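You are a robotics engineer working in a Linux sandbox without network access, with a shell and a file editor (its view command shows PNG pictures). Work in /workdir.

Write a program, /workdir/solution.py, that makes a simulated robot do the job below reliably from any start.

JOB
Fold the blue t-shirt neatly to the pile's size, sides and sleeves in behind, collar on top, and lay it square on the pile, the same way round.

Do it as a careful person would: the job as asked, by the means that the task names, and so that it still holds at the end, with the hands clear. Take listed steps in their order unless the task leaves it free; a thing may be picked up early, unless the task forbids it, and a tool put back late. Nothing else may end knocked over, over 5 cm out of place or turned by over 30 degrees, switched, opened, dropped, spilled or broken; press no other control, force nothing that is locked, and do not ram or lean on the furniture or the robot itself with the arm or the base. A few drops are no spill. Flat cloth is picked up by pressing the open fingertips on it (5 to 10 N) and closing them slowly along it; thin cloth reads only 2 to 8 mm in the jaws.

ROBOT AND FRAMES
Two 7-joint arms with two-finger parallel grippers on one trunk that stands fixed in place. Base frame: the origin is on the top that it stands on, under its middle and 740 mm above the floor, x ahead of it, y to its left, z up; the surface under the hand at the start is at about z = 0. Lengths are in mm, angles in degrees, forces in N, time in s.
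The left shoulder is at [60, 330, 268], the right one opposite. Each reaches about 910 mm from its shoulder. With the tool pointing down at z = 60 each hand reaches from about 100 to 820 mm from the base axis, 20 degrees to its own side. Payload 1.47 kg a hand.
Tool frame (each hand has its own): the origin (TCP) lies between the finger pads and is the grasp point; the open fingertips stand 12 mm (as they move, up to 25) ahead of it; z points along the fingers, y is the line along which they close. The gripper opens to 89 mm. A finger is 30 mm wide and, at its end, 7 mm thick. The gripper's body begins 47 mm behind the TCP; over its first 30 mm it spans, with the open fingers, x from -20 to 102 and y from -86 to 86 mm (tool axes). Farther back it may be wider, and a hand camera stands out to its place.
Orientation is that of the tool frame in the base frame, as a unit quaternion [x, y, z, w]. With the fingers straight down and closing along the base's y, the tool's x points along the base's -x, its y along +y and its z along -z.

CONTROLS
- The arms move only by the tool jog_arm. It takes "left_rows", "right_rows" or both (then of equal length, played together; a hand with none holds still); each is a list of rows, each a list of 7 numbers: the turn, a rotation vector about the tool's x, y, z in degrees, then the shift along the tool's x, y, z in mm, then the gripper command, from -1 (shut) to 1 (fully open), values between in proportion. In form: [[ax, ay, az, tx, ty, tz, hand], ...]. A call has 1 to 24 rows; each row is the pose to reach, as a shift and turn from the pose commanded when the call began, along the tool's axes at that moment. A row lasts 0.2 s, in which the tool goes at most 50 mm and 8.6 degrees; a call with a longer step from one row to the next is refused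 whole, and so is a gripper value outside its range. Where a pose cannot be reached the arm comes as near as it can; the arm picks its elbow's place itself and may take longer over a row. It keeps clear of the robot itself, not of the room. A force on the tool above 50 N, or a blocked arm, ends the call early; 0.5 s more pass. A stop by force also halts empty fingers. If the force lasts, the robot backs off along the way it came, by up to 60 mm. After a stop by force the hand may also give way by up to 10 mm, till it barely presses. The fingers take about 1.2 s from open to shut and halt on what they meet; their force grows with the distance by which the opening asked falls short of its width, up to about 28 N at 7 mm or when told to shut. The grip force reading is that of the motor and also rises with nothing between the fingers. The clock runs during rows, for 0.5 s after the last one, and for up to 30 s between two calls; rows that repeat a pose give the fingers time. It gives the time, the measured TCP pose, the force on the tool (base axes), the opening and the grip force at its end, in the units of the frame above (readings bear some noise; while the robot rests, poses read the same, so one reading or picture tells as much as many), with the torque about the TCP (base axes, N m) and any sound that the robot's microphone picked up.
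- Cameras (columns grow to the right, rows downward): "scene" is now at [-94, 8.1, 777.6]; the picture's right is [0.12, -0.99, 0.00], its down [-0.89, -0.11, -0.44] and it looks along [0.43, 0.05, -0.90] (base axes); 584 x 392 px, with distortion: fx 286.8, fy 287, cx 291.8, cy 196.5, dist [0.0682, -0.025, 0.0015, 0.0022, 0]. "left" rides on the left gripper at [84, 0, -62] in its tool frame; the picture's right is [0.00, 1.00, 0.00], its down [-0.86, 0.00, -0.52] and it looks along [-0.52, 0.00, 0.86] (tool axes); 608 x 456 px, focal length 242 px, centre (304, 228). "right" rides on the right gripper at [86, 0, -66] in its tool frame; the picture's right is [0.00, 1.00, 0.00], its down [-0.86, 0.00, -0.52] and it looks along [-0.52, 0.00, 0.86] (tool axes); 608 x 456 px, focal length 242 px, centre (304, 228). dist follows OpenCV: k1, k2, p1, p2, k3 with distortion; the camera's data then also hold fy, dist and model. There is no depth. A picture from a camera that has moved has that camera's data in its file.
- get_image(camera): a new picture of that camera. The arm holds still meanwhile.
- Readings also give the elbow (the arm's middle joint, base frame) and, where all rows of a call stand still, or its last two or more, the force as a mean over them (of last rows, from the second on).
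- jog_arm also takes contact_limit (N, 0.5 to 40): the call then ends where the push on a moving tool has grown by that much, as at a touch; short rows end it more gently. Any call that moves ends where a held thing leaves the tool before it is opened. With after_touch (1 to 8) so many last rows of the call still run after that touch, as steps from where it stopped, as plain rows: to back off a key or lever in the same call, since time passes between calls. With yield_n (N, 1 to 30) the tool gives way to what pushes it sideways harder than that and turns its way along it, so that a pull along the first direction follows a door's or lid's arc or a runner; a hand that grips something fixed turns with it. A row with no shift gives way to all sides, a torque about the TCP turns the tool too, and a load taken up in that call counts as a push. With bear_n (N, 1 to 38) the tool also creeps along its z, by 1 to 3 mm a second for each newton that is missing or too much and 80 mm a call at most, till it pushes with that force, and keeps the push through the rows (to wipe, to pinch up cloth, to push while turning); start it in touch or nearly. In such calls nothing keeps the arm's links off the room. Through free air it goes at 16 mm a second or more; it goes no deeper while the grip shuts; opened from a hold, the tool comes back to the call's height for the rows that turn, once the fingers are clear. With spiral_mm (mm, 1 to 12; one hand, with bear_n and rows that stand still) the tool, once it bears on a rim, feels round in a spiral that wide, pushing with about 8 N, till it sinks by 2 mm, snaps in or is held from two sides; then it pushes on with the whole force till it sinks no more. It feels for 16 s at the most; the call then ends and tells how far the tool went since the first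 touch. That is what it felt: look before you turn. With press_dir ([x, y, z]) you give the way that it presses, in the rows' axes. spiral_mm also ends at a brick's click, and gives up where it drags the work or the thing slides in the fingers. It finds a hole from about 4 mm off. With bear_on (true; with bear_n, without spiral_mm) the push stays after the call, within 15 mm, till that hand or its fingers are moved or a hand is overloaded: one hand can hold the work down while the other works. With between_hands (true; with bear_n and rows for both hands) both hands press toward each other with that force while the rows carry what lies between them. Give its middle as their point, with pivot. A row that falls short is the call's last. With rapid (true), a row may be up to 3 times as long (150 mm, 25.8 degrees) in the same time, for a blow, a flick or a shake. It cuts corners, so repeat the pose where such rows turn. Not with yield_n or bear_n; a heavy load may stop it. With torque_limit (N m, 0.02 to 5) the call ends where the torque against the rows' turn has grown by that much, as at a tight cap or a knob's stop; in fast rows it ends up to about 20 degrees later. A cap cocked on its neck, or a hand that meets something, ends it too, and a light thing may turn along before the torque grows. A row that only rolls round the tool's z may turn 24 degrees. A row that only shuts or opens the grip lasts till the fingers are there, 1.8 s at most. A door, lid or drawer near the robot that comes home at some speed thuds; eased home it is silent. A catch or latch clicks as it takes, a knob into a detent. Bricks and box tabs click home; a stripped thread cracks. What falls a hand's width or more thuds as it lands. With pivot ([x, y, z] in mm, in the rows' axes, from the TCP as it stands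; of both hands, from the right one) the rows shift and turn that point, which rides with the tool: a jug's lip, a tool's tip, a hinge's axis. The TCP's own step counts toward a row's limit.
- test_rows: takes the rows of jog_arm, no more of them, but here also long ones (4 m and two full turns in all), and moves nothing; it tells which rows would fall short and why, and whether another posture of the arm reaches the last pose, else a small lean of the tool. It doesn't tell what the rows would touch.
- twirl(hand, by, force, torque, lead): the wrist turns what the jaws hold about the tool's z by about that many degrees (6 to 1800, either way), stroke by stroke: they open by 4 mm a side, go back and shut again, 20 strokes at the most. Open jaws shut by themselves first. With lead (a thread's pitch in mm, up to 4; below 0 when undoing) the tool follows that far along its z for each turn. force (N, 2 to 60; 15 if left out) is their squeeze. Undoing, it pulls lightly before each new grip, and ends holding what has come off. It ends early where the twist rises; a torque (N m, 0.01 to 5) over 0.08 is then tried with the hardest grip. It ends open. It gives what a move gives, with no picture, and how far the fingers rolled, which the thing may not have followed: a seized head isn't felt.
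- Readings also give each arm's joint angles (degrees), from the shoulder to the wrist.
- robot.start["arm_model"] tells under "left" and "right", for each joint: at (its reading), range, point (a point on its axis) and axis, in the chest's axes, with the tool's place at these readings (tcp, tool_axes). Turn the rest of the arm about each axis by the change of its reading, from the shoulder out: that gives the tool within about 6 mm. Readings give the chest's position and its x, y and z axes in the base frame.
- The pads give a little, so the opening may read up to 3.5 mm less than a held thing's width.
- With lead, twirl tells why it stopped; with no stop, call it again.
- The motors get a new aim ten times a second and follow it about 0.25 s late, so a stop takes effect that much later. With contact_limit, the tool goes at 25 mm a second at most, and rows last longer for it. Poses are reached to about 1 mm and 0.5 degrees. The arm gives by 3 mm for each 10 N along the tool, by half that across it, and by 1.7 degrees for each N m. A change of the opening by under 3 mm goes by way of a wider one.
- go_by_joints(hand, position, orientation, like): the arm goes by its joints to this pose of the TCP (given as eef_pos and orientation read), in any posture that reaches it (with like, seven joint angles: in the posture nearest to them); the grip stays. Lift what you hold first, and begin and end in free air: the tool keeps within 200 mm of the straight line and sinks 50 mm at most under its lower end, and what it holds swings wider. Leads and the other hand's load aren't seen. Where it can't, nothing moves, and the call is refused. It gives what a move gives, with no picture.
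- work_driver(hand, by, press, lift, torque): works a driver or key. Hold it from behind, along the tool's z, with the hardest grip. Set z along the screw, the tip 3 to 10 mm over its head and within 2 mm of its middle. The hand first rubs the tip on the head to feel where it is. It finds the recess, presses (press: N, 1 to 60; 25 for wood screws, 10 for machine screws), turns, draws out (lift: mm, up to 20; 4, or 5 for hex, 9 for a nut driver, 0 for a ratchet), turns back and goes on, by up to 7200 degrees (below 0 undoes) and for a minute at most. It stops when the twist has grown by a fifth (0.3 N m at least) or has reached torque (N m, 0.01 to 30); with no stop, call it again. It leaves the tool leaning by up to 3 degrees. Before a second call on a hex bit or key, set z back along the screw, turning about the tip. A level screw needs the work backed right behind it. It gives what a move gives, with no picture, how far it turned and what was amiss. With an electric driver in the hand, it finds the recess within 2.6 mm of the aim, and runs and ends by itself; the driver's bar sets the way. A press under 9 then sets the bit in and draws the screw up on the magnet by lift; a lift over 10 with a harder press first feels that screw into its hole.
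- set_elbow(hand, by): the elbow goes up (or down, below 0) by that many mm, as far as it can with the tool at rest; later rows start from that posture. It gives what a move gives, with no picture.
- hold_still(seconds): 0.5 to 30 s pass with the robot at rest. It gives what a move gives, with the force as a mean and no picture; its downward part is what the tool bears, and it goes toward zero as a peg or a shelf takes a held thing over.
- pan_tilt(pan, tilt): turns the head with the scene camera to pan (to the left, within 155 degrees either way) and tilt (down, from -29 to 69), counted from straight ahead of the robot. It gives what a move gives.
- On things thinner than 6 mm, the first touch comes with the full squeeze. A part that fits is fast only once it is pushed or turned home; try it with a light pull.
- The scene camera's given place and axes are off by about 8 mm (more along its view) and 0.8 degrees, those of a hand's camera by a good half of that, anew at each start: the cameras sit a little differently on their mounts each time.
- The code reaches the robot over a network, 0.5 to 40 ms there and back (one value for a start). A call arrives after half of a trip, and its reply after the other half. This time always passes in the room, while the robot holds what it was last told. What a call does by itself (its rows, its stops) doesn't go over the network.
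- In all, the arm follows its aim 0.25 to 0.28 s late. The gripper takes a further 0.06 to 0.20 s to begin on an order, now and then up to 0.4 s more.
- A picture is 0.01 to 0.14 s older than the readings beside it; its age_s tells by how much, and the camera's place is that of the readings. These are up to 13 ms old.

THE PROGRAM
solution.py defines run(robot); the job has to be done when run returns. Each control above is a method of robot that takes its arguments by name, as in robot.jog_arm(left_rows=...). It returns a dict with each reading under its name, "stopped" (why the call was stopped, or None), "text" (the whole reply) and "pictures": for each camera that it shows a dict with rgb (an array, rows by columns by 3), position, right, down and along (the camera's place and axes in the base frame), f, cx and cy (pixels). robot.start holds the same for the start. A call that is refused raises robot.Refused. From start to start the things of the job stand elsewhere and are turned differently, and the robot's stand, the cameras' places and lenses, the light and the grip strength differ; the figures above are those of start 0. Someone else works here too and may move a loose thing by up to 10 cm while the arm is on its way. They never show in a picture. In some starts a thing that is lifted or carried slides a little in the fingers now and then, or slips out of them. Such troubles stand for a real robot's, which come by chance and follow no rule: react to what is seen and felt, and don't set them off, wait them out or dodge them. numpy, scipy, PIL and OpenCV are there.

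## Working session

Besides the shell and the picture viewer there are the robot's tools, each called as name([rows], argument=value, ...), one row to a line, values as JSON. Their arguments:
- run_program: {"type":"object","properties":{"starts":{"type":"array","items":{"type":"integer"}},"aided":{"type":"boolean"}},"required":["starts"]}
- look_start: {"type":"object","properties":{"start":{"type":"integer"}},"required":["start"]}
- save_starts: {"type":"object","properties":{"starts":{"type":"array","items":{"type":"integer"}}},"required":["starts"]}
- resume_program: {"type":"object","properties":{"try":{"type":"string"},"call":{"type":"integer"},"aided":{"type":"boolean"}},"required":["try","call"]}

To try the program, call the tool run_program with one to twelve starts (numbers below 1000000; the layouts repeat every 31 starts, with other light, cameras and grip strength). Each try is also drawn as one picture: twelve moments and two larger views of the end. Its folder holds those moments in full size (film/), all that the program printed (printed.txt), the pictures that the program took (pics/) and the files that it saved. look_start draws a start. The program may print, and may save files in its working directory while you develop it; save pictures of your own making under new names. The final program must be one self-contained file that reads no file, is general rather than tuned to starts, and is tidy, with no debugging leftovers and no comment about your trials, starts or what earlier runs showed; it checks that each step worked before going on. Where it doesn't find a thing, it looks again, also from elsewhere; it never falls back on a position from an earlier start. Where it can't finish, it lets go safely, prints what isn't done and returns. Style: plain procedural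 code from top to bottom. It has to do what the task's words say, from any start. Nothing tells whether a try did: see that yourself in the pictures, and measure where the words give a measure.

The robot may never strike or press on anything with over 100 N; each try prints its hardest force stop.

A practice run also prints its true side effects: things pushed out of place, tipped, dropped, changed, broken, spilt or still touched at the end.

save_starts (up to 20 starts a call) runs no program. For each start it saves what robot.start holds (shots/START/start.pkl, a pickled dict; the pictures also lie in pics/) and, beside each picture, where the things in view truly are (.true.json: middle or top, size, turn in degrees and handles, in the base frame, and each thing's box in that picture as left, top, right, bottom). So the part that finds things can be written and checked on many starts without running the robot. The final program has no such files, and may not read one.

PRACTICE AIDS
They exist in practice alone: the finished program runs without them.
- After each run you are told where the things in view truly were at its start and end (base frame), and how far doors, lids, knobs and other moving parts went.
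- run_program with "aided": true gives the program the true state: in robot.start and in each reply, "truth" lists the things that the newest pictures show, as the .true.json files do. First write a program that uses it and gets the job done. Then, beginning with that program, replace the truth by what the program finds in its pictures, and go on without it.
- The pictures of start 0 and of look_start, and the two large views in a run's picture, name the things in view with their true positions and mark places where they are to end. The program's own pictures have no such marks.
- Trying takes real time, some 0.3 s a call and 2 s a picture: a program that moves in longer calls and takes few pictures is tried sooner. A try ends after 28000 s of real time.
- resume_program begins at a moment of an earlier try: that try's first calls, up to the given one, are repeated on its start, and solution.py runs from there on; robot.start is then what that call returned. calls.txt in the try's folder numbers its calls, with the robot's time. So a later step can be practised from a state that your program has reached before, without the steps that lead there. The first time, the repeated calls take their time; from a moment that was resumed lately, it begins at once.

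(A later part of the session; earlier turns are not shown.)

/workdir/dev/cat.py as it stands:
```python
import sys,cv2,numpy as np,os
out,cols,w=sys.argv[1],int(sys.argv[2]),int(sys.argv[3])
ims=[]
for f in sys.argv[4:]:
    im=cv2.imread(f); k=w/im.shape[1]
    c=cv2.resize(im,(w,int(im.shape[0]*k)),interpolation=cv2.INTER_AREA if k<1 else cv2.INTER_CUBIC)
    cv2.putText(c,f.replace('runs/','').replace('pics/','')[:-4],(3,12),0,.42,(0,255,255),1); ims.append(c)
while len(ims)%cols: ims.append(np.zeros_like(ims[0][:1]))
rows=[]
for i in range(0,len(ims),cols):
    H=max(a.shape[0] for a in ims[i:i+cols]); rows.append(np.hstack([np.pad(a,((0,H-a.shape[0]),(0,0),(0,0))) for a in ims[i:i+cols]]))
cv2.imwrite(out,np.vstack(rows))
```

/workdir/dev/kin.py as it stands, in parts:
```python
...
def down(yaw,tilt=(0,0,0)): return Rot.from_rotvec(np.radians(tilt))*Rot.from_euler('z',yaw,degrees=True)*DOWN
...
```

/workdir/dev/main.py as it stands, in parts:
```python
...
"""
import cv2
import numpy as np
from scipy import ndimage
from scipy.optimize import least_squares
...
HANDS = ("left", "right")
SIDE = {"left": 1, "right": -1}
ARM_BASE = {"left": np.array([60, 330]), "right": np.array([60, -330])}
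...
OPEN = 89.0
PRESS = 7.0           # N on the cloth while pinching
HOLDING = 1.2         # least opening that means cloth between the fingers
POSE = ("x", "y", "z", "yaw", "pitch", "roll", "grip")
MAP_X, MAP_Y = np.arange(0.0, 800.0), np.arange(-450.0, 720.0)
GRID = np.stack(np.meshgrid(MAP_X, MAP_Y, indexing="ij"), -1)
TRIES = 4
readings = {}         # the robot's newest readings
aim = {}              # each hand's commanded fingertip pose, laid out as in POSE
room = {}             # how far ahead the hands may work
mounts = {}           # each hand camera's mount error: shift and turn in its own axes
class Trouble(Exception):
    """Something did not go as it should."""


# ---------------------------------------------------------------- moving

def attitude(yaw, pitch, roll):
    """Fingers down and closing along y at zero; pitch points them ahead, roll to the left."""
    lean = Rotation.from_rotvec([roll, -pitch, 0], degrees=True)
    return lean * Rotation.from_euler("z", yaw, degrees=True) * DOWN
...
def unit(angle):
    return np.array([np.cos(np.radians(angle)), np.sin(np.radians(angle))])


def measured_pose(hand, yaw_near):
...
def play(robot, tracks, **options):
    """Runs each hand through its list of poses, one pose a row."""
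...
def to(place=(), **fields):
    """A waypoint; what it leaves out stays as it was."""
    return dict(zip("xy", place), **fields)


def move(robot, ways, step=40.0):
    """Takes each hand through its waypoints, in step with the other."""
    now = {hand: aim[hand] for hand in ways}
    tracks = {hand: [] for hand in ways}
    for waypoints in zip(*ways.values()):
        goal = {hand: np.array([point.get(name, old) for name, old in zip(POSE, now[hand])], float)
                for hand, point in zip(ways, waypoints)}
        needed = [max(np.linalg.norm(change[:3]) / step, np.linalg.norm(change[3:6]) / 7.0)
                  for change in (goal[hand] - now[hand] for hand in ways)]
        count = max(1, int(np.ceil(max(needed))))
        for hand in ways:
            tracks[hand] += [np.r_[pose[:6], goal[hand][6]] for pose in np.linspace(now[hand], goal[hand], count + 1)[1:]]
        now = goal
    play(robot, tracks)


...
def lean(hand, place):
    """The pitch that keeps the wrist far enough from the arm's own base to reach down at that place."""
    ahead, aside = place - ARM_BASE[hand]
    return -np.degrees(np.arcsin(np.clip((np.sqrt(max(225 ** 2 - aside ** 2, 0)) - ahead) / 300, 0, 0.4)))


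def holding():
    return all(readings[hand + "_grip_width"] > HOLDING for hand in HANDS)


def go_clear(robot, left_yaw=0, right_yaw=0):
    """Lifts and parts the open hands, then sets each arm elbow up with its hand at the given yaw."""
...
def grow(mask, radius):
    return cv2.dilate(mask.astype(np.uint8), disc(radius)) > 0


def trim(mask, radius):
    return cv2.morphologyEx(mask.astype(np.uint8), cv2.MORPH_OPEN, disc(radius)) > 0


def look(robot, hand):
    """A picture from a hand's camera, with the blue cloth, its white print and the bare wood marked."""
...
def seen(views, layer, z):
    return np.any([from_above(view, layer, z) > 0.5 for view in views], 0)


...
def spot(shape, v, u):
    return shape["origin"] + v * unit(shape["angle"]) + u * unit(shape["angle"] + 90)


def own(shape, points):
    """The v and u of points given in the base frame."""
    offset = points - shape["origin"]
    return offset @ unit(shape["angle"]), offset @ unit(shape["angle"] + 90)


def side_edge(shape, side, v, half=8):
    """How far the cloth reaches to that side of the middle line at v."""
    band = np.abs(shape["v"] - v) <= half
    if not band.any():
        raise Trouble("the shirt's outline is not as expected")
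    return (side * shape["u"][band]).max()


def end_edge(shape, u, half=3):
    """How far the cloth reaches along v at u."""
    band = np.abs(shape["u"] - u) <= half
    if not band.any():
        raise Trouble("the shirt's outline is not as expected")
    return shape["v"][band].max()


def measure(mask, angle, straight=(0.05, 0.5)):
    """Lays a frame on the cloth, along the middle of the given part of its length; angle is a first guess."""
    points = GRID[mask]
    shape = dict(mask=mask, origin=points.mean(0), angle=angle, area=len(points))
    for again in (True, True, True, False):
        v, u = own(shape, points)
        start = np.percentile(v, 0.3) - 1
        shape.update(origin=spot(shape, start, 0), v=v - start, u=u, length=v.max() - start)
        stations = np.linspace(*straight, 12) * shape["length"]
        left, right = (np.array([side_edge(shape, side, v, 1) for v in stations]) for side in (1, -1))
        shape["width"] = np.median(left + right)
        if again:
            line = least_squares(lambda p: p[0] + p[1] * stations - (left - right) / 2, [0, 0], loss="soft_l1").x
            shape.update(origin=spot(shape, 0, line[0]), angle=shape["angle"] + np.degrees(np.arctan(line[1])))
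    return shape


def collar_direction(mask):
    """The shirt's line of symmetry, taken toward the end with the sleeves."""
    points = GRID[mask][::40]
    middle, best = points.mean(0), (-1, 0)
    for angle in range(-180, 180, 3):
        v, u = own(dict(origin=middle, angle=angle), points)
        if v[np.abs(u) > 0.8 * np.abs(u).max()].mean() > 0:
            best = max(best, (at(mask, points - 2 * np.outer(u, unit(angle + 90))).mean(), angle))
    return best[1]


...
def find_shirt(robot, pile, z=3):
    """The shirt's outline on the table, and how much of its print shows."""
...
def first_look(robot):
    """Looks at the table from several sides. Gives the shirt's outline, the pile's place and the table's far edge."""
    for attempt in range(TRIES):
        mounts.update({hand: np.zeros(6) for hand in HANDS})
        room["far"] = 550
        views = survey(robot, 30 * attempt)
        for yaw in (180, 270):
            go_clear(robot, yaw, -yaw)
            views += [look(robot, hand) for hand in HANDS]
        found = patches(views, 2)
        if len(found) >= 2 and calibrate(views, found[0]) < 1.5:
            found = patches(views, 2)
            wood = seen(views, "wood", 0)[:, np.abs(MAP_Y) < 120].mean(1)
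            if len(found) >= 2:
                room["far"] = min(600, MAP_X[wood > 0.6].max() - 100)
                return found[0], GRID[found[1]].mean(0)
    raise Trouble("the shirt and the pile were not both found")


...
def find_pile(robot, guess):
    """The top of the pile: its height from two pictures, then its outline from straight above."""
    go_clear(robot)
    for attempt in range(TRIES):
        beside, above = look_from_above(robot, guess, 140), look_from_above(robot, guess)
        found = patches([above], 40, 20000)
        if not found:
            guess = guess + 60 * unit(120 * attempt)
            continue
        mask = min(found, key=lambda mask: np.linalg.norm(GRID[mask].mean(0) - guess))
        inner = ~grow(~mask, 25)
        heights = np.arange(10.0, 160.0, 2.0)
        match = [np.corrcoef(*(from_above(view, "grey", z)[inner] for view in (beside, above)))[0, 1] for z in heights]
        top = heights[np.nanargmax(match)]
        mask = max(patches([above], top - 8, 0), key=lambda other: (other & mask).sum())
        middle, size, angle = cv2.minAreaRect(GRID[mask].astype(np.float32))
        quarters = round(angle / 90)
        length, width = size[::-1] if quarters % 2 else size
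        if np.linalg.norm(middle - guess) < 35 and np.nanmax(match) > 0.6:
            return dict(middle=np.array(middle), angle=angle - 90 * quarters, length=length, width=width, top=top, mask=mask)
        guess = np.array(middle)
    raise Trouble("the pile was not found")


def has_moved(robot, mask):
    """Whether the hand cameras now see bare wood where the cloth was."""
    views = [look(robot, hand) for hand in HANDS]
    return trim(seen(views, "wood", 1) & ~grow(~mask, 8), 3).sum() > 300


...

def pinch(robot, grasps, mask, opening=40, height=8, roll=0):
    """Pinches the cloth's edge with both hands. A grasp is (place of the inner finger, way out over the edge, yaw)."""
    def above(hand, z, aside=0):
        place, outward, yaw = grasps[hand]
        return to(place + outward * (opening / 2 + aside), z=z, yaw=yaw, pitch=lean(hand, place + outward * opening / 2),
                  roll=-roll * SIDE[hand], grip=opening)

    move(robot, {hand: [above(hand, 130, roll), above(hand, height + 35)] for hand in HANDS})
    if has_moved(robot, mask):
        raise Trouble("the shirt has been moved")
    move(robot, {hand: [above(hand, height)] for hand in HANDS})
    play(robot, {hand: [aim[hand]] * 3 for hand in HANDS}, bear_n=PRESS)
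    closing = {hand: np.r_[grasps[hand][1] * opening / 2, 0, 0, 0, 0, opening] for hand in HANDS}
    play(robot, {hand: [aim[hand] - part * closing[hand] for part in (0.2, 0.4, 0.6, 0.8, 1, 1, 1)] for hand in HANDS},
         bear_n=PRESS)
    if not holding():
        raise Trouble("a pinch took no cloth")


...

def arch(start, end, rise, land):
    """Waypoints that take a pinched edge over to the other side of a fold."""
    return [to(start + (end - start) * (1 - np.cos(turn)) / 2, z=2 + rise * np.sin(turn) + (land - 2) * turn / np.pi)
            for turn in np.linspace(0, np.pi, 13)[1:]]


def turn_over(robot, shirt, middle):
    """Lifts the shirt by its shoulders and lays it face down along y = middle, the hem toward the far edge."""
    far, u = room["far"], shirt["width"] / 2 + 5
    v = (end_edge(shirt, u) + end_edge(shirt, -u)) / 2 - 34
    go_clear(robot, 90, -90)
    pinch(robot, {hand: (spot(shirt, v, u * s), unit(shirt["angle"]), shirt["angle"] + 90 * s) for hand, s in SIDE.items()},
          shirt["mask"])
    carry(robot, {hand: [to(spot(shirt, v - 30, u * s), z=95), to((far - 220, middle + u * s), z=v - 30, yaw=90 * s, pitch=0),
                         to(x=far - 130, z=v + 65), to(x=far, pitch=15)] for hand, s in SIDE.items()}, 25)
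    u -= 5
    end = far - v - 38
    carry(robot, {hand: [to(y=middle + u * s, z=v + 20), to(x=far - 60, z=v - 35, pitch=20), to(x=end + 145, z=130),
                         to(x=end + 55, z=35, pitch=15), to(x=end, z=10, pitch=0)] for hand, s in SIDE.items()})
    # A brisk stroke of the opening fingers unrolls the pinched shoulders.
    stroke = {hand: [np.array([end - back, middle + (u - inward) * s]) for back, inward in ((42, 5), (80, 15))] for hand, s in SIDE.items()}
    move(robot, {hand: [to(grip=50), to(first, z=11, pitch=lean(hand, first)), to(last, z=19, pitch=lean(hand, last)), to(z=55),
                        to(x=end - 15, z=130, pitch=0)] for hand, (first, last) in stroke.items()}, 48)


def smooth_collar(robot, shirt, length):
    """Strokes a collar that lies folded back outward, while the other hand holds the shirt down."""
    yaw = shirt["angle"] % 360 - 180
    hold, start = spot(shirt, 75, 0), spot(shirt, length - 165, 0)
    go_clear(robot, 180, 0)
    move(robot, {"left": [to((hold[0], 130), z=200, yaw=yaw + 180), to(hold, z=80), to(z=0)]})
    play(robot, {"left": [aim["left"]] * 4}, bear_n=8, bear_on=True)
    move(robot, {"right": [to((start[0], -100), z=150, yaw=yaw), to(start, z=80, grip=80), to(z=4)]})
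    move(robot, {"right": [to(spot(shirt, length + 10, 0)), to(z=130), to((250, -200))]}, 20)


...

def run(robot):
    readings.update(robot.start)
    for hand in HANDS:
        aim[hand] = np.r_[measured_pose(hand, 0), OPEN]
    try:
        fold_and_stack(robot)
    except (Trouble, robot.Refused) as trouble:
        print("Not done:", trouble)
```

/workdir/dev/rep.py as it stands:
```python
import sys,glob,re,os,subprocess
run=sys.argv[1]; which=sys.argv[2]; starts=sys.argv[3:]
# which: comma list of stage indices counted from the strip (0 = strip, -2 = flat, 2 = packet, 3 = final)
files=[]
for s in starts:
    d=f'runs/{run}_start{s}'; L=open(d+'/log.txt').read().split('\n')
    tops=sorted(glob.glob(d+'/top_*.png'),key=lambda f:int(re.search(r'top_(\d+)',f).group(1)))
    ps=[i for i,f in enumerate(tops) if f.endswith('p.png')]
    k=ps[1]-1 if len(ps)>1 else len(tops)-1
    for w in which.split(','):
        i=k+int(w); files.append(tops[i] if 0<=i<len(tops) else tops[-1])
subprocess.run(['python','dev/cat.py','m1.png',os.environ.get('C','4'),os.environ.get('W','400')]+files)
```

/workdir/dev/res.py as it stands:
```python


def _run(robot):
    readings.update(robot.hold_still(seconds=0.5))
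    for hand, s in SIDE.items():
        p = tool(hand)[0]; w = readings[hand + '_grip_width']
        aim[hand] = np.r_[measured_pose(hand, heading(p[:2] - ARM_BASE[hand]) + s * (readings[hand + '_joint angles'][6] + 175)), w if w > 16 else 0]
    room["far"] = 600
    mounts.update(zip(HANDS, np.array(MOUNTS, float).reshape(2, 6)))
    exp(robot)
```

View /workdir/m1.png

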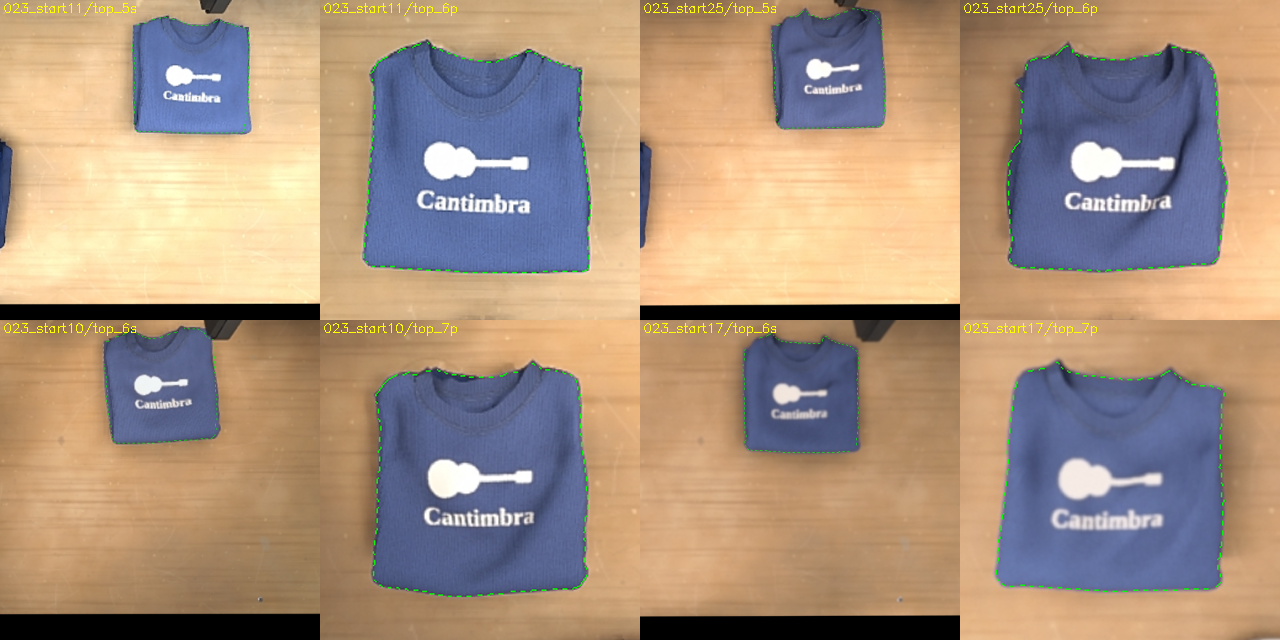

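```bash
cd /workdir && python - <<'E'
s=open('dev/main.py').read()
def rep(a,b):
    global s
    assert s.count(a)==1,(s.count(a),a)
    s=s.replace(a,b)
rep('"""\nimport cv2\n','"""\nfrom contextlib import suppress\n\nimport cv2\n')
rep('''HOLDING = 1.2         # least opening that means cloth between the fingers
''','''HOLDING = (1.2, 16)   # the openings that mean cloth between shut fingers
PRINT = 400           # least area of white that counts as the shirt's print
''')
rep('''    """Something did not go as it should."""
''','''    """Something did not go as it should."""


def tries(failure):
    """Counts the attempts at something, and gives up when they are used up."""
    yield from range(TRIES)
    raise Trouble(failure)
''')
rep('def move(robot, ways, step=40.0):','def move(robot, ways, step=40.0, **options):')
rep('''        now = goal
    play(robot, tracks)
''','''        now = goal
    play(robot, tracks, **options)
''')
rep('''def holding():
    return all(readings[hand + "_grip_width"] > HOLDING for hand in HANDS)
''','''def holding(hand):
    return HOLDING[0] < readings[hand + "_grip_width"] < HOLDING[1]
''')
a=s.index('def measure(mask'); b=s.index('def collar_direction')
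s=s[:a]+'''def measure(mask, angle, straight=(0.05, 0.5), known=None):
    """Lays a frame on the cloth, along the middle of the given part of its length; angle is a first guess.

    With known, a side and its edge from an earlier measure, the frame follows that edge alone.
    """
    points = GRID[mask]
    shape = dict(mask=mask, origin=points.mean(0), angle=angle, area=len(points))
    for again in (True, True, True, False):
        v, u = own(shape, points)
        start = np.percentile(v, 0.3) - 1
        shape.update(origin=spot(shape, start, 0), v=v - start, u=u, length=v.max() - start)
        stations = np.linspace(*straight, 12) * shape["length"]
        edges = {side: np.array([side_edge(shape, side, v, 1) for v in stations]) for side in (1, -1)}
        shape.update(edges=edges, width=np.median(edges[1] + edges[-1]))
        if again:
            middles = known[0] * (edges[known[0]] - known[1]) if known else (edges[1] - edges[-1]) / 2
            line = least_squares(lambda p: p[0] + p[1] * stations - middles, [0, 0], loss="soft_l1").x
            shape.update(origin=spot(shape, 0, line[0]), angle=shape["angle"] + np.degrees(np.arctan(line[1])))
    return shape


def overhangs(shirt, side, line):
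    """The sleeve and the side seam, as far as they stand out past the fold line: v and u to pinch, and how far to wipe."""
    reach = np.where(shirt["v"] > shirt["length"] / 2, side * shirt["u"], 0)
    sleeve = shirt["v"][reach > reach.max() - 3].mean() - 10, reach.max(), 35, 65
    seam = 32, side_edge(shirt, side, 32), 27, 30
    return [(v, edge - min(bite, (edge - line) / 2), wipe) for v, edge, bite, wipe in (sleeve, seam) if edge > line + 25]


'''+s[b:]
rep('''    for attempt in range(TRIES):
        mounts.update(''','''    for attempt in tries("the shirt and the pile were not both found"):
        mounts.update(''')
rep('''    raise Trouble("the shirt and the pile were not both found")
''','')
rep('''    for attempt in range(TRIES):
        beside, above''','''    for attempt in tries("the pile was not found"):
        beside, above''')
rep('''    raise Trouble("the pile was not found")
''','')
rep('''def has_moved(robot, mask):
    """Whether the hand cameras now see bare wood where the cloth was."""
    views = [look(robot, hand) for hand in HANDS]
    return trim(seen(views, "wood", 1) & ~grow(~mask, 8), 3).sum() > 300
''','''def has_moved(robot, mask, z=1):
    """Whether the hand cameras now see bare wood where the cloth was."""
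    views = [look(robot, hand) for hand in HANDS]
    return trim(seen(views, "wood", z) & ~grow(~mask, 8), 3).sum() > 300
''')
a=s.index('def pinch(robot'); b=s.index('def arch(')
s=s[:a]+'''def pinch(robot, grasps, mask, opening=40, height=8, tilt=0):
    """Pinches the cloth's edge. A hand's grasp is (place of the inner finger, way out over the edge, yaw).

    The tilt brings the outer finger down to the table when the inner one stands on several layers.
    """
    def above(hand, z, aside=0):
        place, outward, yaw = grasps[hand]
        return to(place + outward * (opening / 2 + aside), z=z, yaw=yaw, grip=opening,
                  pitch=lean(hand, place + outward * opening / 2) - tilt * outward[0], roll=-tilt * outward[1])

    hands = list(grasps)
    move(robot, {hand: [above(hand, 130, tilt), above(hand, height + 35)] for hand in hands})
    if has_moved(robot, mask):
        raise Trouble("the shirt has been moved")
    for attempt in tries("a pinch took no cloth"):
        move(robot, {hand: [above(hand, height)] for hand in hands})
        play(robot, {hand: [aim[hand]] * 3 for hand in hands}, bear_n=PRESS + attempt)
        closing = {hand: np.r_[grasps[hand][1] * opening / 2, 0, 0, 0, 0, opening] for hand in hands}
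        play(robot, {hand: [aim[hand] - part * closing[hand] for part in (0.2, 0.4, 0.6, 0.8, 1, 1, 1)] for hand in hands},
             bear_n=PRESS + attempt)
        hands = [hand for hand in grasps if not holding(hand)]
        if not hands:
            return
        tilt, opening = min(tilt + 5, 20), opening + 4
        move(robot, {hand: [to(z=height + 25), above(hand, height + 25), to(), to()] for hand in hands}, 15)


def carry(robot, ways, step=20.0):
    move(robot, ways, step)
    if not all(holding(hand) for hand in ways):
        raise Trouble("the cloth slipped out of a hand")


def let_go(robot):
    """Sets down whatever the hands hold, opens them and lifts them off the cloth."""
    if any(holding(hand) for hand in HANDS):
        with suppress(Trouble):
            move(robot, {hand: [to(z=min(aim[hand][2], 20))] for hand in HANDS if holding(hand)}, 20, contact_limit=4)
    for way in (lambda hand: [to(grip=max(aim[hand][6], 40)), to(), to(), to()], lambda hand: [to(z=max(aim[hand][2], 150))]):
        with suppress(Trouble):
            move(robot, {hand: way(hand) for hand in HANDS}, 15)


def try_to(robot, action, *arguments):
    """Runs one handling step. On trouble the hands let go, and the next look shows what came of it."""
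    try:
        action(robot, *arguments)
    except Trouble as trouble:
        print(f"Trouble in {action.__name__}: {trouble}")
        let_go(robot)


'''+s[b:]
rep('''def turn_over(robot, shirt, middle):
    """Lifts the shirt by its shoulders and lays it face down along y = middle, the hem toward the far edge."""
    far, u = room["far"], shirt["width"] / 2 + 5
''','''def turn_over(robot, shirt, pile):
    """Lifts the shirt by its shoulders and lays it face down beside the pile, the hem toward the far edge."""
    middle = min(0, pile["middle"][1] - pile["width"] / 2 - shirt["u"].max() - 55)
    far, u = room["far"], shirt["width"] / 2 + 5
''')
a=s.index('def smooth_collar'); b=s.index('def run(')
s=s[:a]+'''def smooth_collar(robot, shirt, length, height):
    """Strokes a collar that lies folded back outward, while the other hand holds the shirt down."""
    yaw = shirt["angle"] % 360 - 180
    hold, start = spot(shirt, 45, 0), spot(shirt, length - 190, 0)
    go_clear(robot, 180, 0)
    move(robot, {"left": [to((hold[0], 130), z=200, yaw=yaw + 180), to(hold, z=80), to(z=0)]})
    play(robot, {"left": [aim["left"]] * 4}, bear_n=8, bear_on=True)
    move(robot, {"right": [to((start[0], start[1] - 100), z=150, yaw=yaw), to(start, z=80, grip=80), to(z=height)]})
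    move(robot, {"right": [to(spot(shirt, length + 10, 0))]}, 20, contact_limit=5)
    move(robot, {"right": [to(z=130), to((250, -200))]})


def fold_side(robot, shirt, side, line):
    """Folds one side in, by the sleeve and the side seam; line is the fold's distance from the middle line."""
    outward, yaw = side * unit(shirt["angle"] + 90), shirt["angle"] % 360 - 180
    holds = dict(zip(HANDS if outward[1] > 0 else HANDS[::-1], overhangs(shirt, side, line)))
    starts = {hand: spot(shirt, v, side * u) for hand, (v, u, _) in holds.items()}
    ends = {hand: spot(shirt, v, side * (2 * line - u)) for hand, (v, u, _) in holds.items()}
    go_clear(robot)
    move(robot, {hand: [to(x=starts[hand][0], z=200) if hand in holds else to(y=350 * s)] for hand, s in SIDE.items()})
    pinch(robot, {hand: (starts[hand], outward, yaw) for hand in holds}, shirt["mask"])
    carry(robot, {hand: arch(starts[hand], ends[hand], 0.7 * (u - line), 21) for hand, (_, u, _) in holds.items()})
    move(robot, {hand: [to(grip=36), to(), to(ends[hand] - wipe * outward, z=25), to(z=130)] for hand, (_, _, wipe) in holds.items()}, 20)
    move(robot, {hand: [to(y=200 * SIDE[hand], z=200)] for hand in holds})


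def fold_in_half(robot, strip):
    """Lays the collar half over the hem half, so that it covers the hem."""
    apart, cover = 66, 22
    middle = (side_edge(strip, 1, strip["length"] - 60) - side_edge(strip, -1, strip["length"] - 60)) / 2
    v = (end_edge(strip, middle + apart) + end_edge(strip, middle - apart)) / 2 - 32
    starts = {hand: spot(strip, v, middle - apart * s) for hand, s in SIDE.items()}
    ends = {hand: spot(strip, strip["length"] - v - cover, -apart * s) for hand, s in SIDE.items()}
    outward, yaw = unit(strip["angle"]), strip["angle"] % 360 - 180
    go_clear(robot, 270, -270)
    pinch(robot, {hand: (starts[hand], outward, yaw + 270 * s) for hand, s in SIDE.items()}, strip["mask"], tilt=6)
    carry(robot, {hand: [dict(point, pitch=0, roll=0) for point in arch(starts[hand], ends[hand], 90, 18)] for hand in HANDS})
    move(robot, {hand: [to(grip=36), to(), to(ends[hand] - 30 * outward, pitch=9, z=20), to(ends[hand] - 60 * outward, pitch=18), to(z=60),
                        to(ends[hand] + 10 * outward, z=130)] for hand in HANDS}, 20)


def lay_on_pile(robot, packet, pile):
    """Carries the folded shirt by its sides, near the collar, and lays it on the pile from the fold onward."""
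    v, bite = packet["length"] - 58, 34
    u = {hand: (side_edge(packet, s, v, 12) - bite) * s for hand, s in SIDE.items()}

    def hang_over(place, top):
        right_roll = np.interp(np.linalg.norm(spot(place, v, u["right"]) - ARM_BASE["right"]), [640, 800], [18, 35])
        carry(robot, {hand: [to(spot(place, 90, u[hand] + 2 * s), z=max(top + v + 55, 230), yaw=place["angle"] + 180 * s,
                                pitch=-15, roll=-18 if hand == "left" else right_roll)] for hand, s in SIDE.items()}, 25)

    go_clear(robot, 180, -180)
    pinch(robot, {hand: (spot(packet, v, u[hand]), s * unit(packet["angle"] + 90), packet["angle"] + 180 * s) for hand, s in SIDE.items()},
          packet["mask"], opening=48, height=14, tilt=18)
    carry(robot, {hand: [to(spot(packet, v - back, u[hand] + 2 * s), z=z) for back, z in ((10, 60), (60, 150), (110, 200), (130, 250))]
                  for hand, s in SIDE.items()})
    place, top = dict(origin=pile["middle"] - packet["length"] / 2 * unit(pile["angle"]), angle=pile["angle"]), pile["top"]
    hang_over(place, top)
    if has_moved(robot, pile["mask"], top - 8):
        print("The pile has been moved; the shirt goes back on the table for a new look.")
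        place, top = packet, 0
        hang_over(place, top)
    way = ((35, v + 25, -15), (40, v - 10, -15), (v - 55, v - 50, -10), (v - 15, 50, -3), (v, 13, 0))
    carry(robot, {hand: [to(spot(place, along, u[hand] + 2 * s), z=top + z, pitch=pitch) for along, z, pitch in way]
                  for hand, s in SIDE.items()}, 15)
    move(robot, {hand: [to(spot(place, v, u[hand] + 17 * s), grip=40), to(),
                        to(spot(place, v, u[hand] + 32 * s), z=top + 70), to(z=250)] for hand, s in SIDE.items()}, 15)
    move(robot, {"right": [to((400, min(aim["right"][1], -100)), roll=0)]})


# ---------------------------------------------------------------- the job

def fold_and_stack(robot):
    for _ in tries("the shirt could not be turned face down"):
        mask, pile_place = first_look(robot)
        pile = find_pile(robot, pile_place)
        flat = measure(mask, collar_direction(mask))
        try_to(robot, turn_over, flat, pile)
        mask, print_area = find_shirt(robot, pile)
        if print_area < PRINT:
            break

    for attempt in tries("the shirt does not lie flat, and is not folded"):
        shirt = measure(mask, 180)
        if min(end_edge(shirt, 50, 12), end_edge(shirt, -50, 12)) > flat["length"] - 20:
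            break
        try_to(robot, smooth_collar, shirt, flat["length"], 4 + 2 * attempt)
        mask, _ = find_shirt(robot, pile)

    line = pile["width"] / 2 + 3
    for side in (-1, 1):
        for _ in tries("a side of the shirt is not folded in"):
            if not overhangs(shirt, side, line):
                break
            try_to(robot, fold_side, shirt, side, line)
            mask, _ = find_shirt(robot, pile)
            shirt = measure(mask, shirt["angle"], known=(-side, shirt["edges"][-side]))

    for _ in tries("the shirt is not folded in half"):
        try_to(robot, fold_in_half, measure(mask, 180, (0.05, 0.85)))
        mask, print_area = find_shirt(robot, pile, 10)
        packet = measure(mask, 0, (0.1, 0.9))
        if packet["length"] < pile["length"] + 45 and print_area > PRINT:
            break

    for _ in tries("the folded shirt is not on the pile"):
        pile = find_pile(robot, pile["middle"])
        try_to(robot, lay_on_pile, packet, pile)
        stack = find_pile(robot, pile["middle"])
        if stack["top"] > pile["top"] + 10:
            break
        packet = measure(find_shirt(robot, stack, 10)[0], 0, (0.1, 0.9))

    if (np.linalg.norm(stack["middle"] - pile["middle"]) > 20 or abs(stack["angle"] - pile["angle"]) > 10
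            or max(abs(stack[size] - pile[size]) for size in ("length", "width")) > 30):
        raise Trouble("the shirt is on the pile, but not square with it")


'''+'''def run(robot):
    readings.update(robot.start)
    for hand in HANDS:
        aim[hand] = np.r_[measured_pose(hand, 0), OPEN]
    try:
        fold_and_stack(robot)
        print("The shirt is folded and lies on the pile.")
    except (Trouble, robot.Refused) as trouble:
        print("Not done:", trouble)
        let_go(robot)
    with suppress(Trouble, robot.Refused):
        go_clear(robot)
'''
open('dev/main.py','w').write(s)
E
sed -i "s/ps=\[i for i,f in enumerate(tops) if f.endswith('p.png')\]/ps=[i for i,f in enumerate(tops) if f.endswith('p.png')]/; s/k=ps\[1\]-1 if len(ps)>1 else len(tops)-1/k=ps[1]-2 if len(ps)>1 else len(tops)-1/" dev/rep.py
python -m pyflakes dev/main.py; cat dev/main.py dev/wrap.py > solution.py; python -c "import ast;ast.parse(open('solution.py').read())"
```

```text
python3.13: No module named pyflakes
```

run_program(starts=[19,0,5,8,10,7], aided=true)

```text
start 19: the program ran to its end; ended at 397 s after 209 calls; force stops 4, the hardest at 50 N; side effects: none; picture: runs/026_start19/film.png
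truly, at the start (base frame, mm): blue t-shirt middle [276.0, 41.0, 2.0], its own corners (two of the hem, then the upper outer ends) [[29.0, 99.0, 2.0], [147.0, -178.0, 2.0], [460.0, -131.0, 3.0], [278.0, 292.0, 3.0]], the middle of its top edge [442.0, 112.0, 2.0], 100% lying open; folded blue t-shirt middle [237.0, 483.0, 51.0], turned -90.0 degrees; folded blue t-shirt middle [238.0, 478.0, 10.0], turned -91.0 degrees
truly, at the end (base frame, mm): blue t-shirt middle [433.0, 4.0, 14.0], its own corners (two of the hem, then the upper outer ends) [[509.0, 38.0, 10.0], [497.0, -25.0, 9.0], [436.0, 11.0, 5.0], [452.0, -35.0, 13.0]], the middle of its top edge [526.0, 18.0, 12.0], 27% lying open; folded blue t-shirt middle [237.0, 483.0, 51.0], turned -90.0 degrees; folded blue t-shirt middle [232.0, 484.0, 30.0], turned -89.0 degrees; folded blue t-shirt middle [238.0, 478.0, 10.0], turned -91.0 degrees
Trouble in lay_on_pile: stopped in row 6 (right hand): the force on the tool passed its limit at 50 N (the readings are from after the stop); the commanded pose is now the measured one
Trouble in lay_on_pile: stopped in row 7 (right hand): the force on the tool passed its limit at 50 N (the readings are from after the stop); the commanded pose is now the measured one
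Trouble in lay_on_pile: stopped in row 6 (right hand): the force on the tool passed its limit at 50 N (the readings are from after the stop); the commanded pose is now the measured one
Trouble in lay_on_pile: stopped in row 6 (right hand): the force on the tool passed its limit at 50 N (the readings are from after the stop); the commanded pose is now the measured one
Not done: the folded shirt is not on the pile

start 0: the program ran to its end; ended at 289 s after 148 calls; force stops 0; side effects: none; picture: runs/026_start0/film.png
truly, at the start (base frame, mm): blue t-shirt middle [307.0, -30.0, 2.0], its own corners (two of the hem, then the upper outer ends) [[95.0, 112.0, 2.0], [109.0, -189.0, 2.0], [418.0, -255.0, 3.0], [398.0, 205.0, 3.0]], the middle of its top edge [487.0, -22.0, 2.0], 100% lying open; folded blue t-shirt middle [287.0, 383.0, 51.0], turned -90.0 degrees; folded blue t-shirt middle [282.0, 384.0, 30.0], turned -89.0 degrees; folded blue t-shirt middle [288.0, 378.0, 10.0], turned -91.0 degrees
truly, at the end (base frame, mm): blue t-shirt middle [280.0, 386.0, 76.0], its own corners (two of the hem, then the upper outer ends) [[345.0, 422.0, 69.0], [334.0, 344.0, 69.0], [292.0, 421.0, 72.0], [284.0, 360.0, 78.0]], the middle of its top edge [380.0, 390.0, 63.0], 28% lying open; folded blue t-shirt middle [287.0, 383.0, 51.0], turned -90.0 degrees; folded blue t-shirt middle [282.0, 384.0, 30.0], turned -89.0 degrees; folded blue t-shirt middle [288.0, 378.0, 10.0], turned -91.0 degrees
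The shirt is folded and lies on the pile.

start 5: the program ran to its end; ended at 254 s after 133 calls; force stops 0; side effects: none; picture: runs/026_start5/film.png
truly, at the start (base frame, mm): blue t-shirt middle [323.0, -63.0, 2.0], its own corners (two of the hem, then the upper outer ends) [[100.0, 60.0, 2.0], [139.0, -239.0, 3.0], [452.0, -279.0, 3.0], [394.0, 178.0, 3.0]], the middle of its top edge [501.0, -41.0, 2.0], 100% lying open; folded blue t-shirt middle [287.0, 383.0, 51.0], turned -90.0 degrees; folded blue t-shirt middle [282.0, 384.0, 30.0], turned -89.0 degrees; folded blue t-shirt middle [288.0, 378.0, 10.0], turned -91.0 degrees
truly, at the end (base frame, mm): blue t-shirt middle [273.0, 383.0, 75.0], its own corners (two of the hem, then the upper outer ends) [[341.0, 445.0, 69.0], [349.0, 290.0, 72.0], [280.0, 397.0, 67.0], [286.0, 364.0, 72.0]], the middle of its top edge [370.0, 385.0, 68.0], 31% lying open; folded blue t-shirt middle [287.0, 383.0, 51.0], turned -90.0 degrees; folded blue t-shirt middle [282.0, 384.0, 30.0], turned -89.0 degrees; folded blue t-shirt middle [288.0, 378.0, 10.0], turned -91.0 degrees
The shirt is folded and lies on the pile.

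start 8: the program ran to its end; ended at 287 s after 148 calls; force stops 0; side effects: none; picture: runs/026_start8/film.png
truly, at the start (base frame, mm): blue t-shirt middle [251.0, -33.0, 2.0], its own corners (two of the hem, then the upper outer ends) [[74.0, 150.0, 2.0], [23.0, -146.0, 3.0], [311.0, -277.0, 3.0], [389.0, 177.0, 3.0]], the middle of its top edge [428.0, -63.0, 2.0], 100% lying open; folded blue t-shirt middle [287.0, 383.0, 51.0], turned -90.0 degrees; folded blue t-shirt middle [282.0, 384.0, 30.0], turned -89.0 degrees; folded blue t-shirt middle [288.0, 378.0, 10.0], turned -91.0 degrees
truly, at the end (base frame, mm): blue t-shirt middle [275.0, 388.0, 75.0], its own corners (two of the hem, then the upper outer ends) [[351.0, 426.0, 70.0], [348.0, 342.0, 69.0], [283.0, 414.0, 66.0], [294.0, 356.0, 72.0]], the middle of its top edge [377.0, 394.0, 63.0], 28% lying open; folded blue t-shirt middle [287.0, 383.0, 51.0], turned -90.0 degrees; folded blue t-shirt middle [282.0, 384.0, 30.0], turned -89.0 degrees; folded blue t-shirt middle [288.0, 378.0, 10.0], turned -91.0 degrees
The shirt is folded and lies on the pile.

start 10: the program ran to its end; ended at 227 s after 108 calls; force stops 0; side effects: none; picture: runs/026_start10/film.png
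truly, at the start (base frame, mm): blue t-shirt middle [260.0, 80.0, 2.0], its own corners (two of the hem, then the upper outer ends) [[60.0, 237.0, 2.0], [50.0, -63.0, 3.0], [353.0, -154.0, 3.0], [369.0, 306.0, 3.0]], the middle of its top edge [440.0, 74.0, 2.0], 100% lying open; folded blue t-shirt middle [287.0, 483.0, 51.0], turned -90.0 degrees; folded blue t-shirt middle [282.0, 484.0, 30.0], turned -89.0 degrees; folded blue t-shirt middle [288.0, 478.0, 10.0], turned -91.0 degrees
truly, at the end (base frame, mm): blue t-shirt middle [316.0, -14.0, 11.0], its own corners (two of the hem, then the upper outer ends) [[457.0, -20.0, 3.0], [507.0, -44.0, 12.0], [299.0, -139.0, 13.0], [302.0, 121.0, 17.0]], the middle of its top edge [175.0, -31.0, 2.0], 56% lying open; folded blue t-shirt middle [287.0, 483.0, 51.0], turned -90.0 degrees; folded blue t-shirt middle [282.0, 484.0, 30.0], turned -89.0 degrees; folded blue t-shirt middle [288.0, 478.0, 10.0], turned -91.0 degrees
Trouble in smooth_collar: stopped in row 4 (right hand): the force on the tool changed by as much as was asked; the commanded pose now lies on the row's line, as far along as the tool got
Trouble in smooth_collar: stopped in row 6 (right hand): the force on the tool changed by as much as was asked; the commanded pose now lies on the row's line, as far along as the tool got
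Trouble in smooth_collar: stopped in row 7 (right hand): the force on the tool changed by as much as was asked; the commanded pose now lies on the row's line, as far along as the tool got
Trouble in smooth_collar: stopped in row 4 (right hand): the force on the tool changed by as much as was asked; the commanded pose now lies on the row's line, as far along as the tool got
Not done: the shirt does not lie flat, and is not folded

start 7: the program ran to its end; ended at 434 s after 223 calls; force stops 4, the hardest at 50 N; side effects: none; picture: runs/026_start7/film.png
truly, at the start (base frame, mm): blue t-shirt middle [315.0, 63.0, 2.0], its own corners (two of the hem, then the upper outer ends) [[83.0, 169.0, 2.0], [145.0, -126.0, 2.0], [460.0, -142.0, 3.0], [367.0, 309.0, 3.0]], the middle of its top edge [491.0, 99.0, 2.0], 100% lying open; folded blue t-shirt middle [287.0, 483.0, 51.0], turned -90.0 degrees; folded blue t-shirt middle [288.0, 478.0, 10.0], turned -91.0 degrees; safety goggles middle [384.0, 855.0, 247.0], turned -90.0 degrees
truly, at the end (base frame, mm): blue t-shirt middle [481.0, 3.0, 12.0], its own corners (two of the hem, then the upper outer ends) [[554.0, 48.0, 10.0], [554.0, -72.0, 13.0], [487.0, 24.0, 5.0], [497.0, -26.0, 8.0]], the middle of its top edge [579.0, 9.0, 2.0], 30% lying open; folded blue t-shirt middle [287.0, 483.0, 51.0], turned -90.0 degrees; folded blue t-shirt middle [282.0, 484.0, 30.0], turned -89.0 degrees; folded blue t-shirt middle [288.0, 478.0, 10.0], turned -91.0 degrees
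Trouble in lay_on_pile: stopped in row 7 (right hand): the force on the tool passed its limit at 50 N (the readings are from after the stop); the commanded pose is now the measured one
Trouble in lay_on_pile: stopped in row 7 (right hand): the force on the tool passed its limit at 50 N (the readings are from after the stop); the commanded pose is now the measured one
Trouble in lay_on_pile: stopped in row 7 (right hand): the force on the tool passed its limit at 50 N (the readings are from after the stop); the commanded pose is now the measured one
Trouble in lay_on_pile: stopped in row 7 (right hand): the force on the tool passed its limit at 50 N (the readings are from after the stop); the commanded pose is now the measured one
Not done: the folded shirt is not on the pile
```

```bash
cd /workdir && python dev/cat.py m1.png 4 320 runs/026_start10/top_[1-5]s.png runs/026_start0/top_[12]s.png runs/026_start8/top_1s.png; grep -a -n "STOP" runs/026_start7/log.txt | head -1 | cut -c1-100; awk '$1>222 && $1<240' runs/026_start7/joints.txt; awk '$1>84 && $1<112' runs/026_start10/joints.txt
```

```text
13:STOP jog_arm 0] stops so far: 1, the hardest at 50 N stopped in row 7 (right hand): the force on 
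227.1 go_ [400,200,285][24,-22,-3,129,-1,73,-158]w88.7 [400,-201,287][7,-23,12,129,4,73,105]w88.7
233.0 go_ [400,200,285][24,-22,-3,129,-1,73,-158]w88.7 [400,-201,285][24,-22,-2,130,-1,73,-158]w88.7
234.3 jog [458,116,353][25,13,-2,79,9,108,-156]w88.7 [459,-115,353][25,14,-2,78,9,109,-156]w88.7
237.2 jog [402,199,286][24,-22,-3,129,-1,73,-158]w88.7 [401,-199,286][24,-22,-2,129,-1,73,-158]w88.7
238.8 go_ [400,200,286][24,-22,-3,129,-1,73,-158]w88.7 [401,-199,286][24,-22,-2,129,-1,73,-158]w88.7
239.5 go_ [400,200,285][24,-22,-3,129,-1,73,-158]w88.7 [400,-201,284][24,-22,-2,130,-1,73,-158]w88.7
85.4 go_ [400,200,285][23,-22,-2,129,-1,73,-158]w88.8 [400,-200,285][23,-22,-2,130,-1,73,-158]w88.9
86.8 jog [459,114,353][25,14,-2,78,9,108,-156]w88.8 [457,-114,353][24,13,-1,78,9,108,-155]w88.9
89.4 jog [399,200,285][23,-22,-2,130,0,73,-159]w88.8 [400,-200,285][23,-22,-2,129,0,73,-159]w88.9
93.7 go_ [400,200,285][25,-22,-3,129,-1,73,22]w88.8 [400,-200,285][23,-22,-2,129,0,73,-159]w88.9
94.4 go_ [400,200,285][25,-22,-3,129,-1,73,22]w88.8 [400,-200,285][23,-22,-2,129,0,73,-159]w88.9
98.0 jog [512,8,24][33,32,3,108,-2,39,38]w88.8 [400,-200,285][23,-22,-2,129,-1,73,-158]w88.9
99.3 jog [510,4,15][33,34,3,108,-2,39,38]w89.2 [400,-200,285][23,-22,-2,129,-1,73,-158]w88.9
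102.2 jog [510,4,14][33,34,3,108,-2,39,38]w89.2 [348,6,29][35,16,14,135,-7,29,-126]w80.3
105.9 jog [509,4,14][33,34,3,108,-2,39,38]w89.7 [283,3,31][38,10,18,144,-7,26,-119]w79.6
107.3 jog [509,5,14][33,34,3,108,-2,38,38]w89.7 [283,3,30][38,10,18,144,-6,27,-120]w79.6
110.8 jog [510,7,171][32,19,4,102,-1,59,37]w88.7 [284,2,175][37,-10,19,136,4,53,-128]w80.1
```

View /workdir/m1.png

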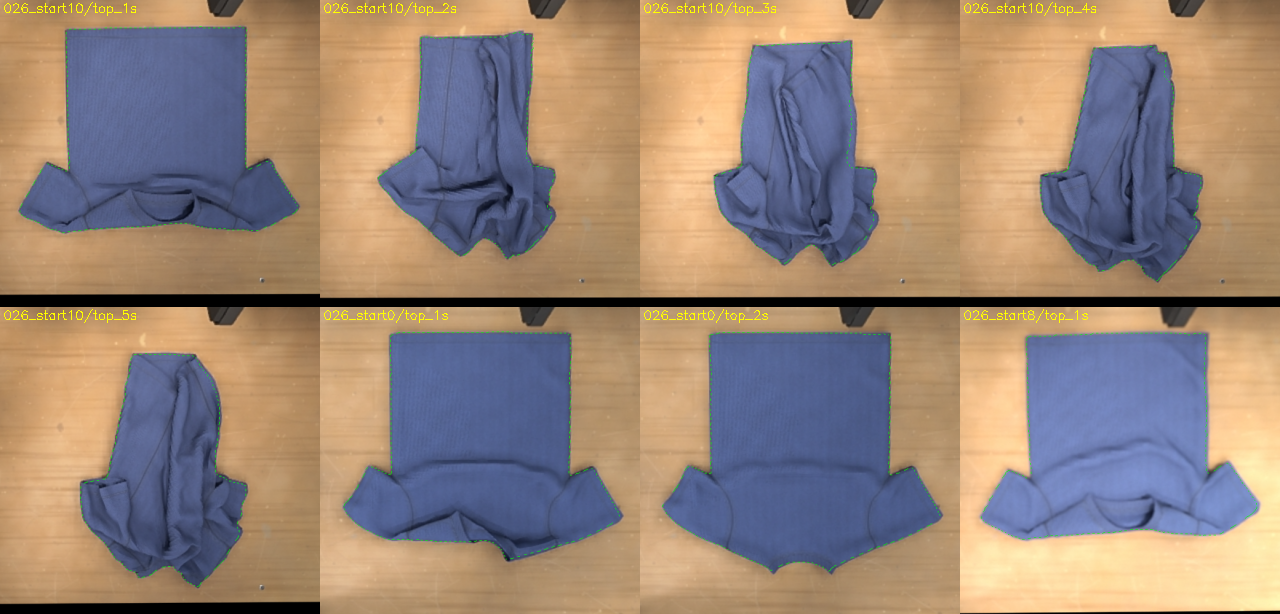

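```bash
cd /workdir; cat dev/v1.py | head -30; grep -n "V.get\|V\[" dev/e[5-9].py dev/e10.py dev/c*.py | cut -c1-220 | head -30; awk '$1>54 && $1<80' runs/026_start10/joints.txt; awk '$2>54 && $2<80' runs/026_start10/calls.txt | tr '\n' ';'
```

```text
def variant(i):
    V.update({0:dict(bite=35,z=18,z2=20,step=20),
              1:dict(bite=28,z=18,z2=20,step=20),
              2:dict(bite=28,z=26,z2=24,step=48),
              3:dict(bite=35,z=26,z2=22,step=48)}[{7:0,19:1,21:2,14:3,10:1,16:2,17:0,25:3,11:0,13:1,22:2,30:3}[i]])
dev/c1.py:15:    ims.append(np.hstack([cv2.resize(np.ascontiguousarray(V[k][1]['rgb'][...,::-1]),(456,342)) for k in (2,5,6,7)]))
dev/c2.py:14:    vs=[classify(*V[k]) for k in (2,3,5,6)]
56.4 go_ [400,200,285][14,-22,6,129,2,73,-71]w88.7 [400,-200,285][13,-22,7,129,3,73,-72]w88.9
58.5 jog [392,227,68][13,-6,4,154,1,32,-75]w39.5 [383,-80,67][18,5,19,141,-3,34,-48]w40.2
59.7 jog [393,227,34][13,1,4,154,-1,24,-74]w39.5 [383,-78,32][19,11,18,141,-8,28,-44]w40.2
60.8 jog [394,226,26][13,3,4,154,-1,23,-74]w40.2 [383,-79,26][19,12,18,142,-8,27,-44]w40.4
62.8 jog [375,227,27][13,0,5,158,0,22,-74]w3.2 [364,-78,27][20,10,19,145,-8,25,-42]w4.0
66.1 jog [377,153,307][18,-23,10,126,4,77,-64]w3.2 [377,-154,307][17,-23,10,126,4,77,-65]w3.4
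69.2 jog [592,153,401][14,6,7,86,-6,74,-68]w3.2 [594,-151,402][14,7,7,84,-6,75,-68]w3.4
72.8 jog [438,149,208][17,-20,11,146,-10,36,-54]w3.2 [434,-148,206][17,-21,12,147,-10,35,-54]w3.4
76.3 jog [244,147,36][37,-16,10,172,8,24,-50]w3.2 [245,-149,36][36,-15,11,171,7,24,-51]w3.4
78.3 jog [231,133,155][39,-39,10,163,7,56,-47]w49.2 [231,-132,157][40,-39,9,162,7,56,-47]w49.9
26 56.4 s go_by_joints;27 58.5 s jog_arm;28 58.5 s get_image;29 58.6 s get_image;30 59.7 s jog_arm;31 60.8 s jog_arm;32 62.8 s jog_arm;33 66.1 s jog_arm;34 69.2 s jog_arm;35 72.8 s jog_arm;36 76.3 s jog_arm;37 78.3 s jog_arm;
```

```bash
cd /workdir && cat >> dev/res.py <<'E'
_shots=[]
def snap(robot, cam='scene'):
    im=robot.get_image(camera=cam)['pictures'][cam]['rgb'][...,::-1]
    if cam=='scene': im=im[40:300,130:477]
    _shots.append(cv2.resize(np.ascontiguousarray(im),(420,315),interpolation=cv2.INTER_CUBIC))
    S=_shots+[np.zeros_like(_shots[0])]*(-len(_shots)%3)
    cv2.imwrite('snap.png',np.vstack([np.hstack(S[i:i+3]) for i in range(0,len(S),3)]))
E
cat > dev/x1.py <<'E'
MOUNTS=[0]*12
def exp(robot):
    far=600; v=329; u=148; middle=0; end=far-v-38
    snap(robot); snap(robot,'left')
    carry(robot, {hand: [to(y=middle + u * s, z=v + 20), to(x=far - 60, z=v - 35, pitch=20), to(x=end + 145, z=130)] for hand, s in SIDE.items()})
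    snap(robot); snap(robot,'left')
    carry(robot, {hand: [to(x=end + 55, z=35, pitch=15)] for hand, s in SIDE.items()})
    snap(robot); snap(robot,'left')
    carry(robot, {hand: [to(x=end, z=10, pitch=0)] for hand, s in SIDE.items()})
    snap(robot); snap(robot,'left'); snap(robot,'right')
E
cat dev/main.py dev/wrap.py dev/res.py dev/x1.py > solution.py
```

```text
(no output)
```

resume_program(try="026_start10", call=34, aided=true)

```text
start 10: the program ran to its end; ended at 79 s after 13 calls; force stops 0; side effects: shop tee is still touched; picture: runs/027_start10/film.png
truly, at the start (base frame, mm): blue t-shirt middle [260.0, 80.0, 2.0], its own corners (two of the hem, then the upper outer ends) [[60.0, 237.0, 2.0], [50.0, -63.0, 3.0], [353.0, -154.0, 3.0], [369.0, 306.0, 3.0]], the middle of its top edge [440.0, 74.0, 2.0], 100% lying open; folded blue t-shirt middle [287.0, 483.0, 51.0], turned -90.0 degrees; folded blue t-shirt middle [282.0, 484.0, 30.0], turned -89.0 degrees; folded blue t-shirt middle [288.0, 478.0, 10.0], turned -91.0 degrees
truly, at the end (base frame, mm): blue t-shirt middle [346.0, 4.0, 5.0], its own corners (two of the hem, then the upper outer ends) [[540.0, 153.0, 2.0], [542.0, -142.0, 8.0], [251.0, -213.0, 14.0], [247.0, 220.0, 14.0]], the middle of its top edge [284.0, 3.0, 6.0], 87% lying open; folded blue t-shirt middle [288.0, 478.0, 10.0], turned -91.0 degrees; folded blue t-shirt middle [282.0, 484.0, 30.0], turned -89.0 degrees; folded blue t-shirt middle [287.0, 483.0, 51.0], turned -90.0 degrees
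```

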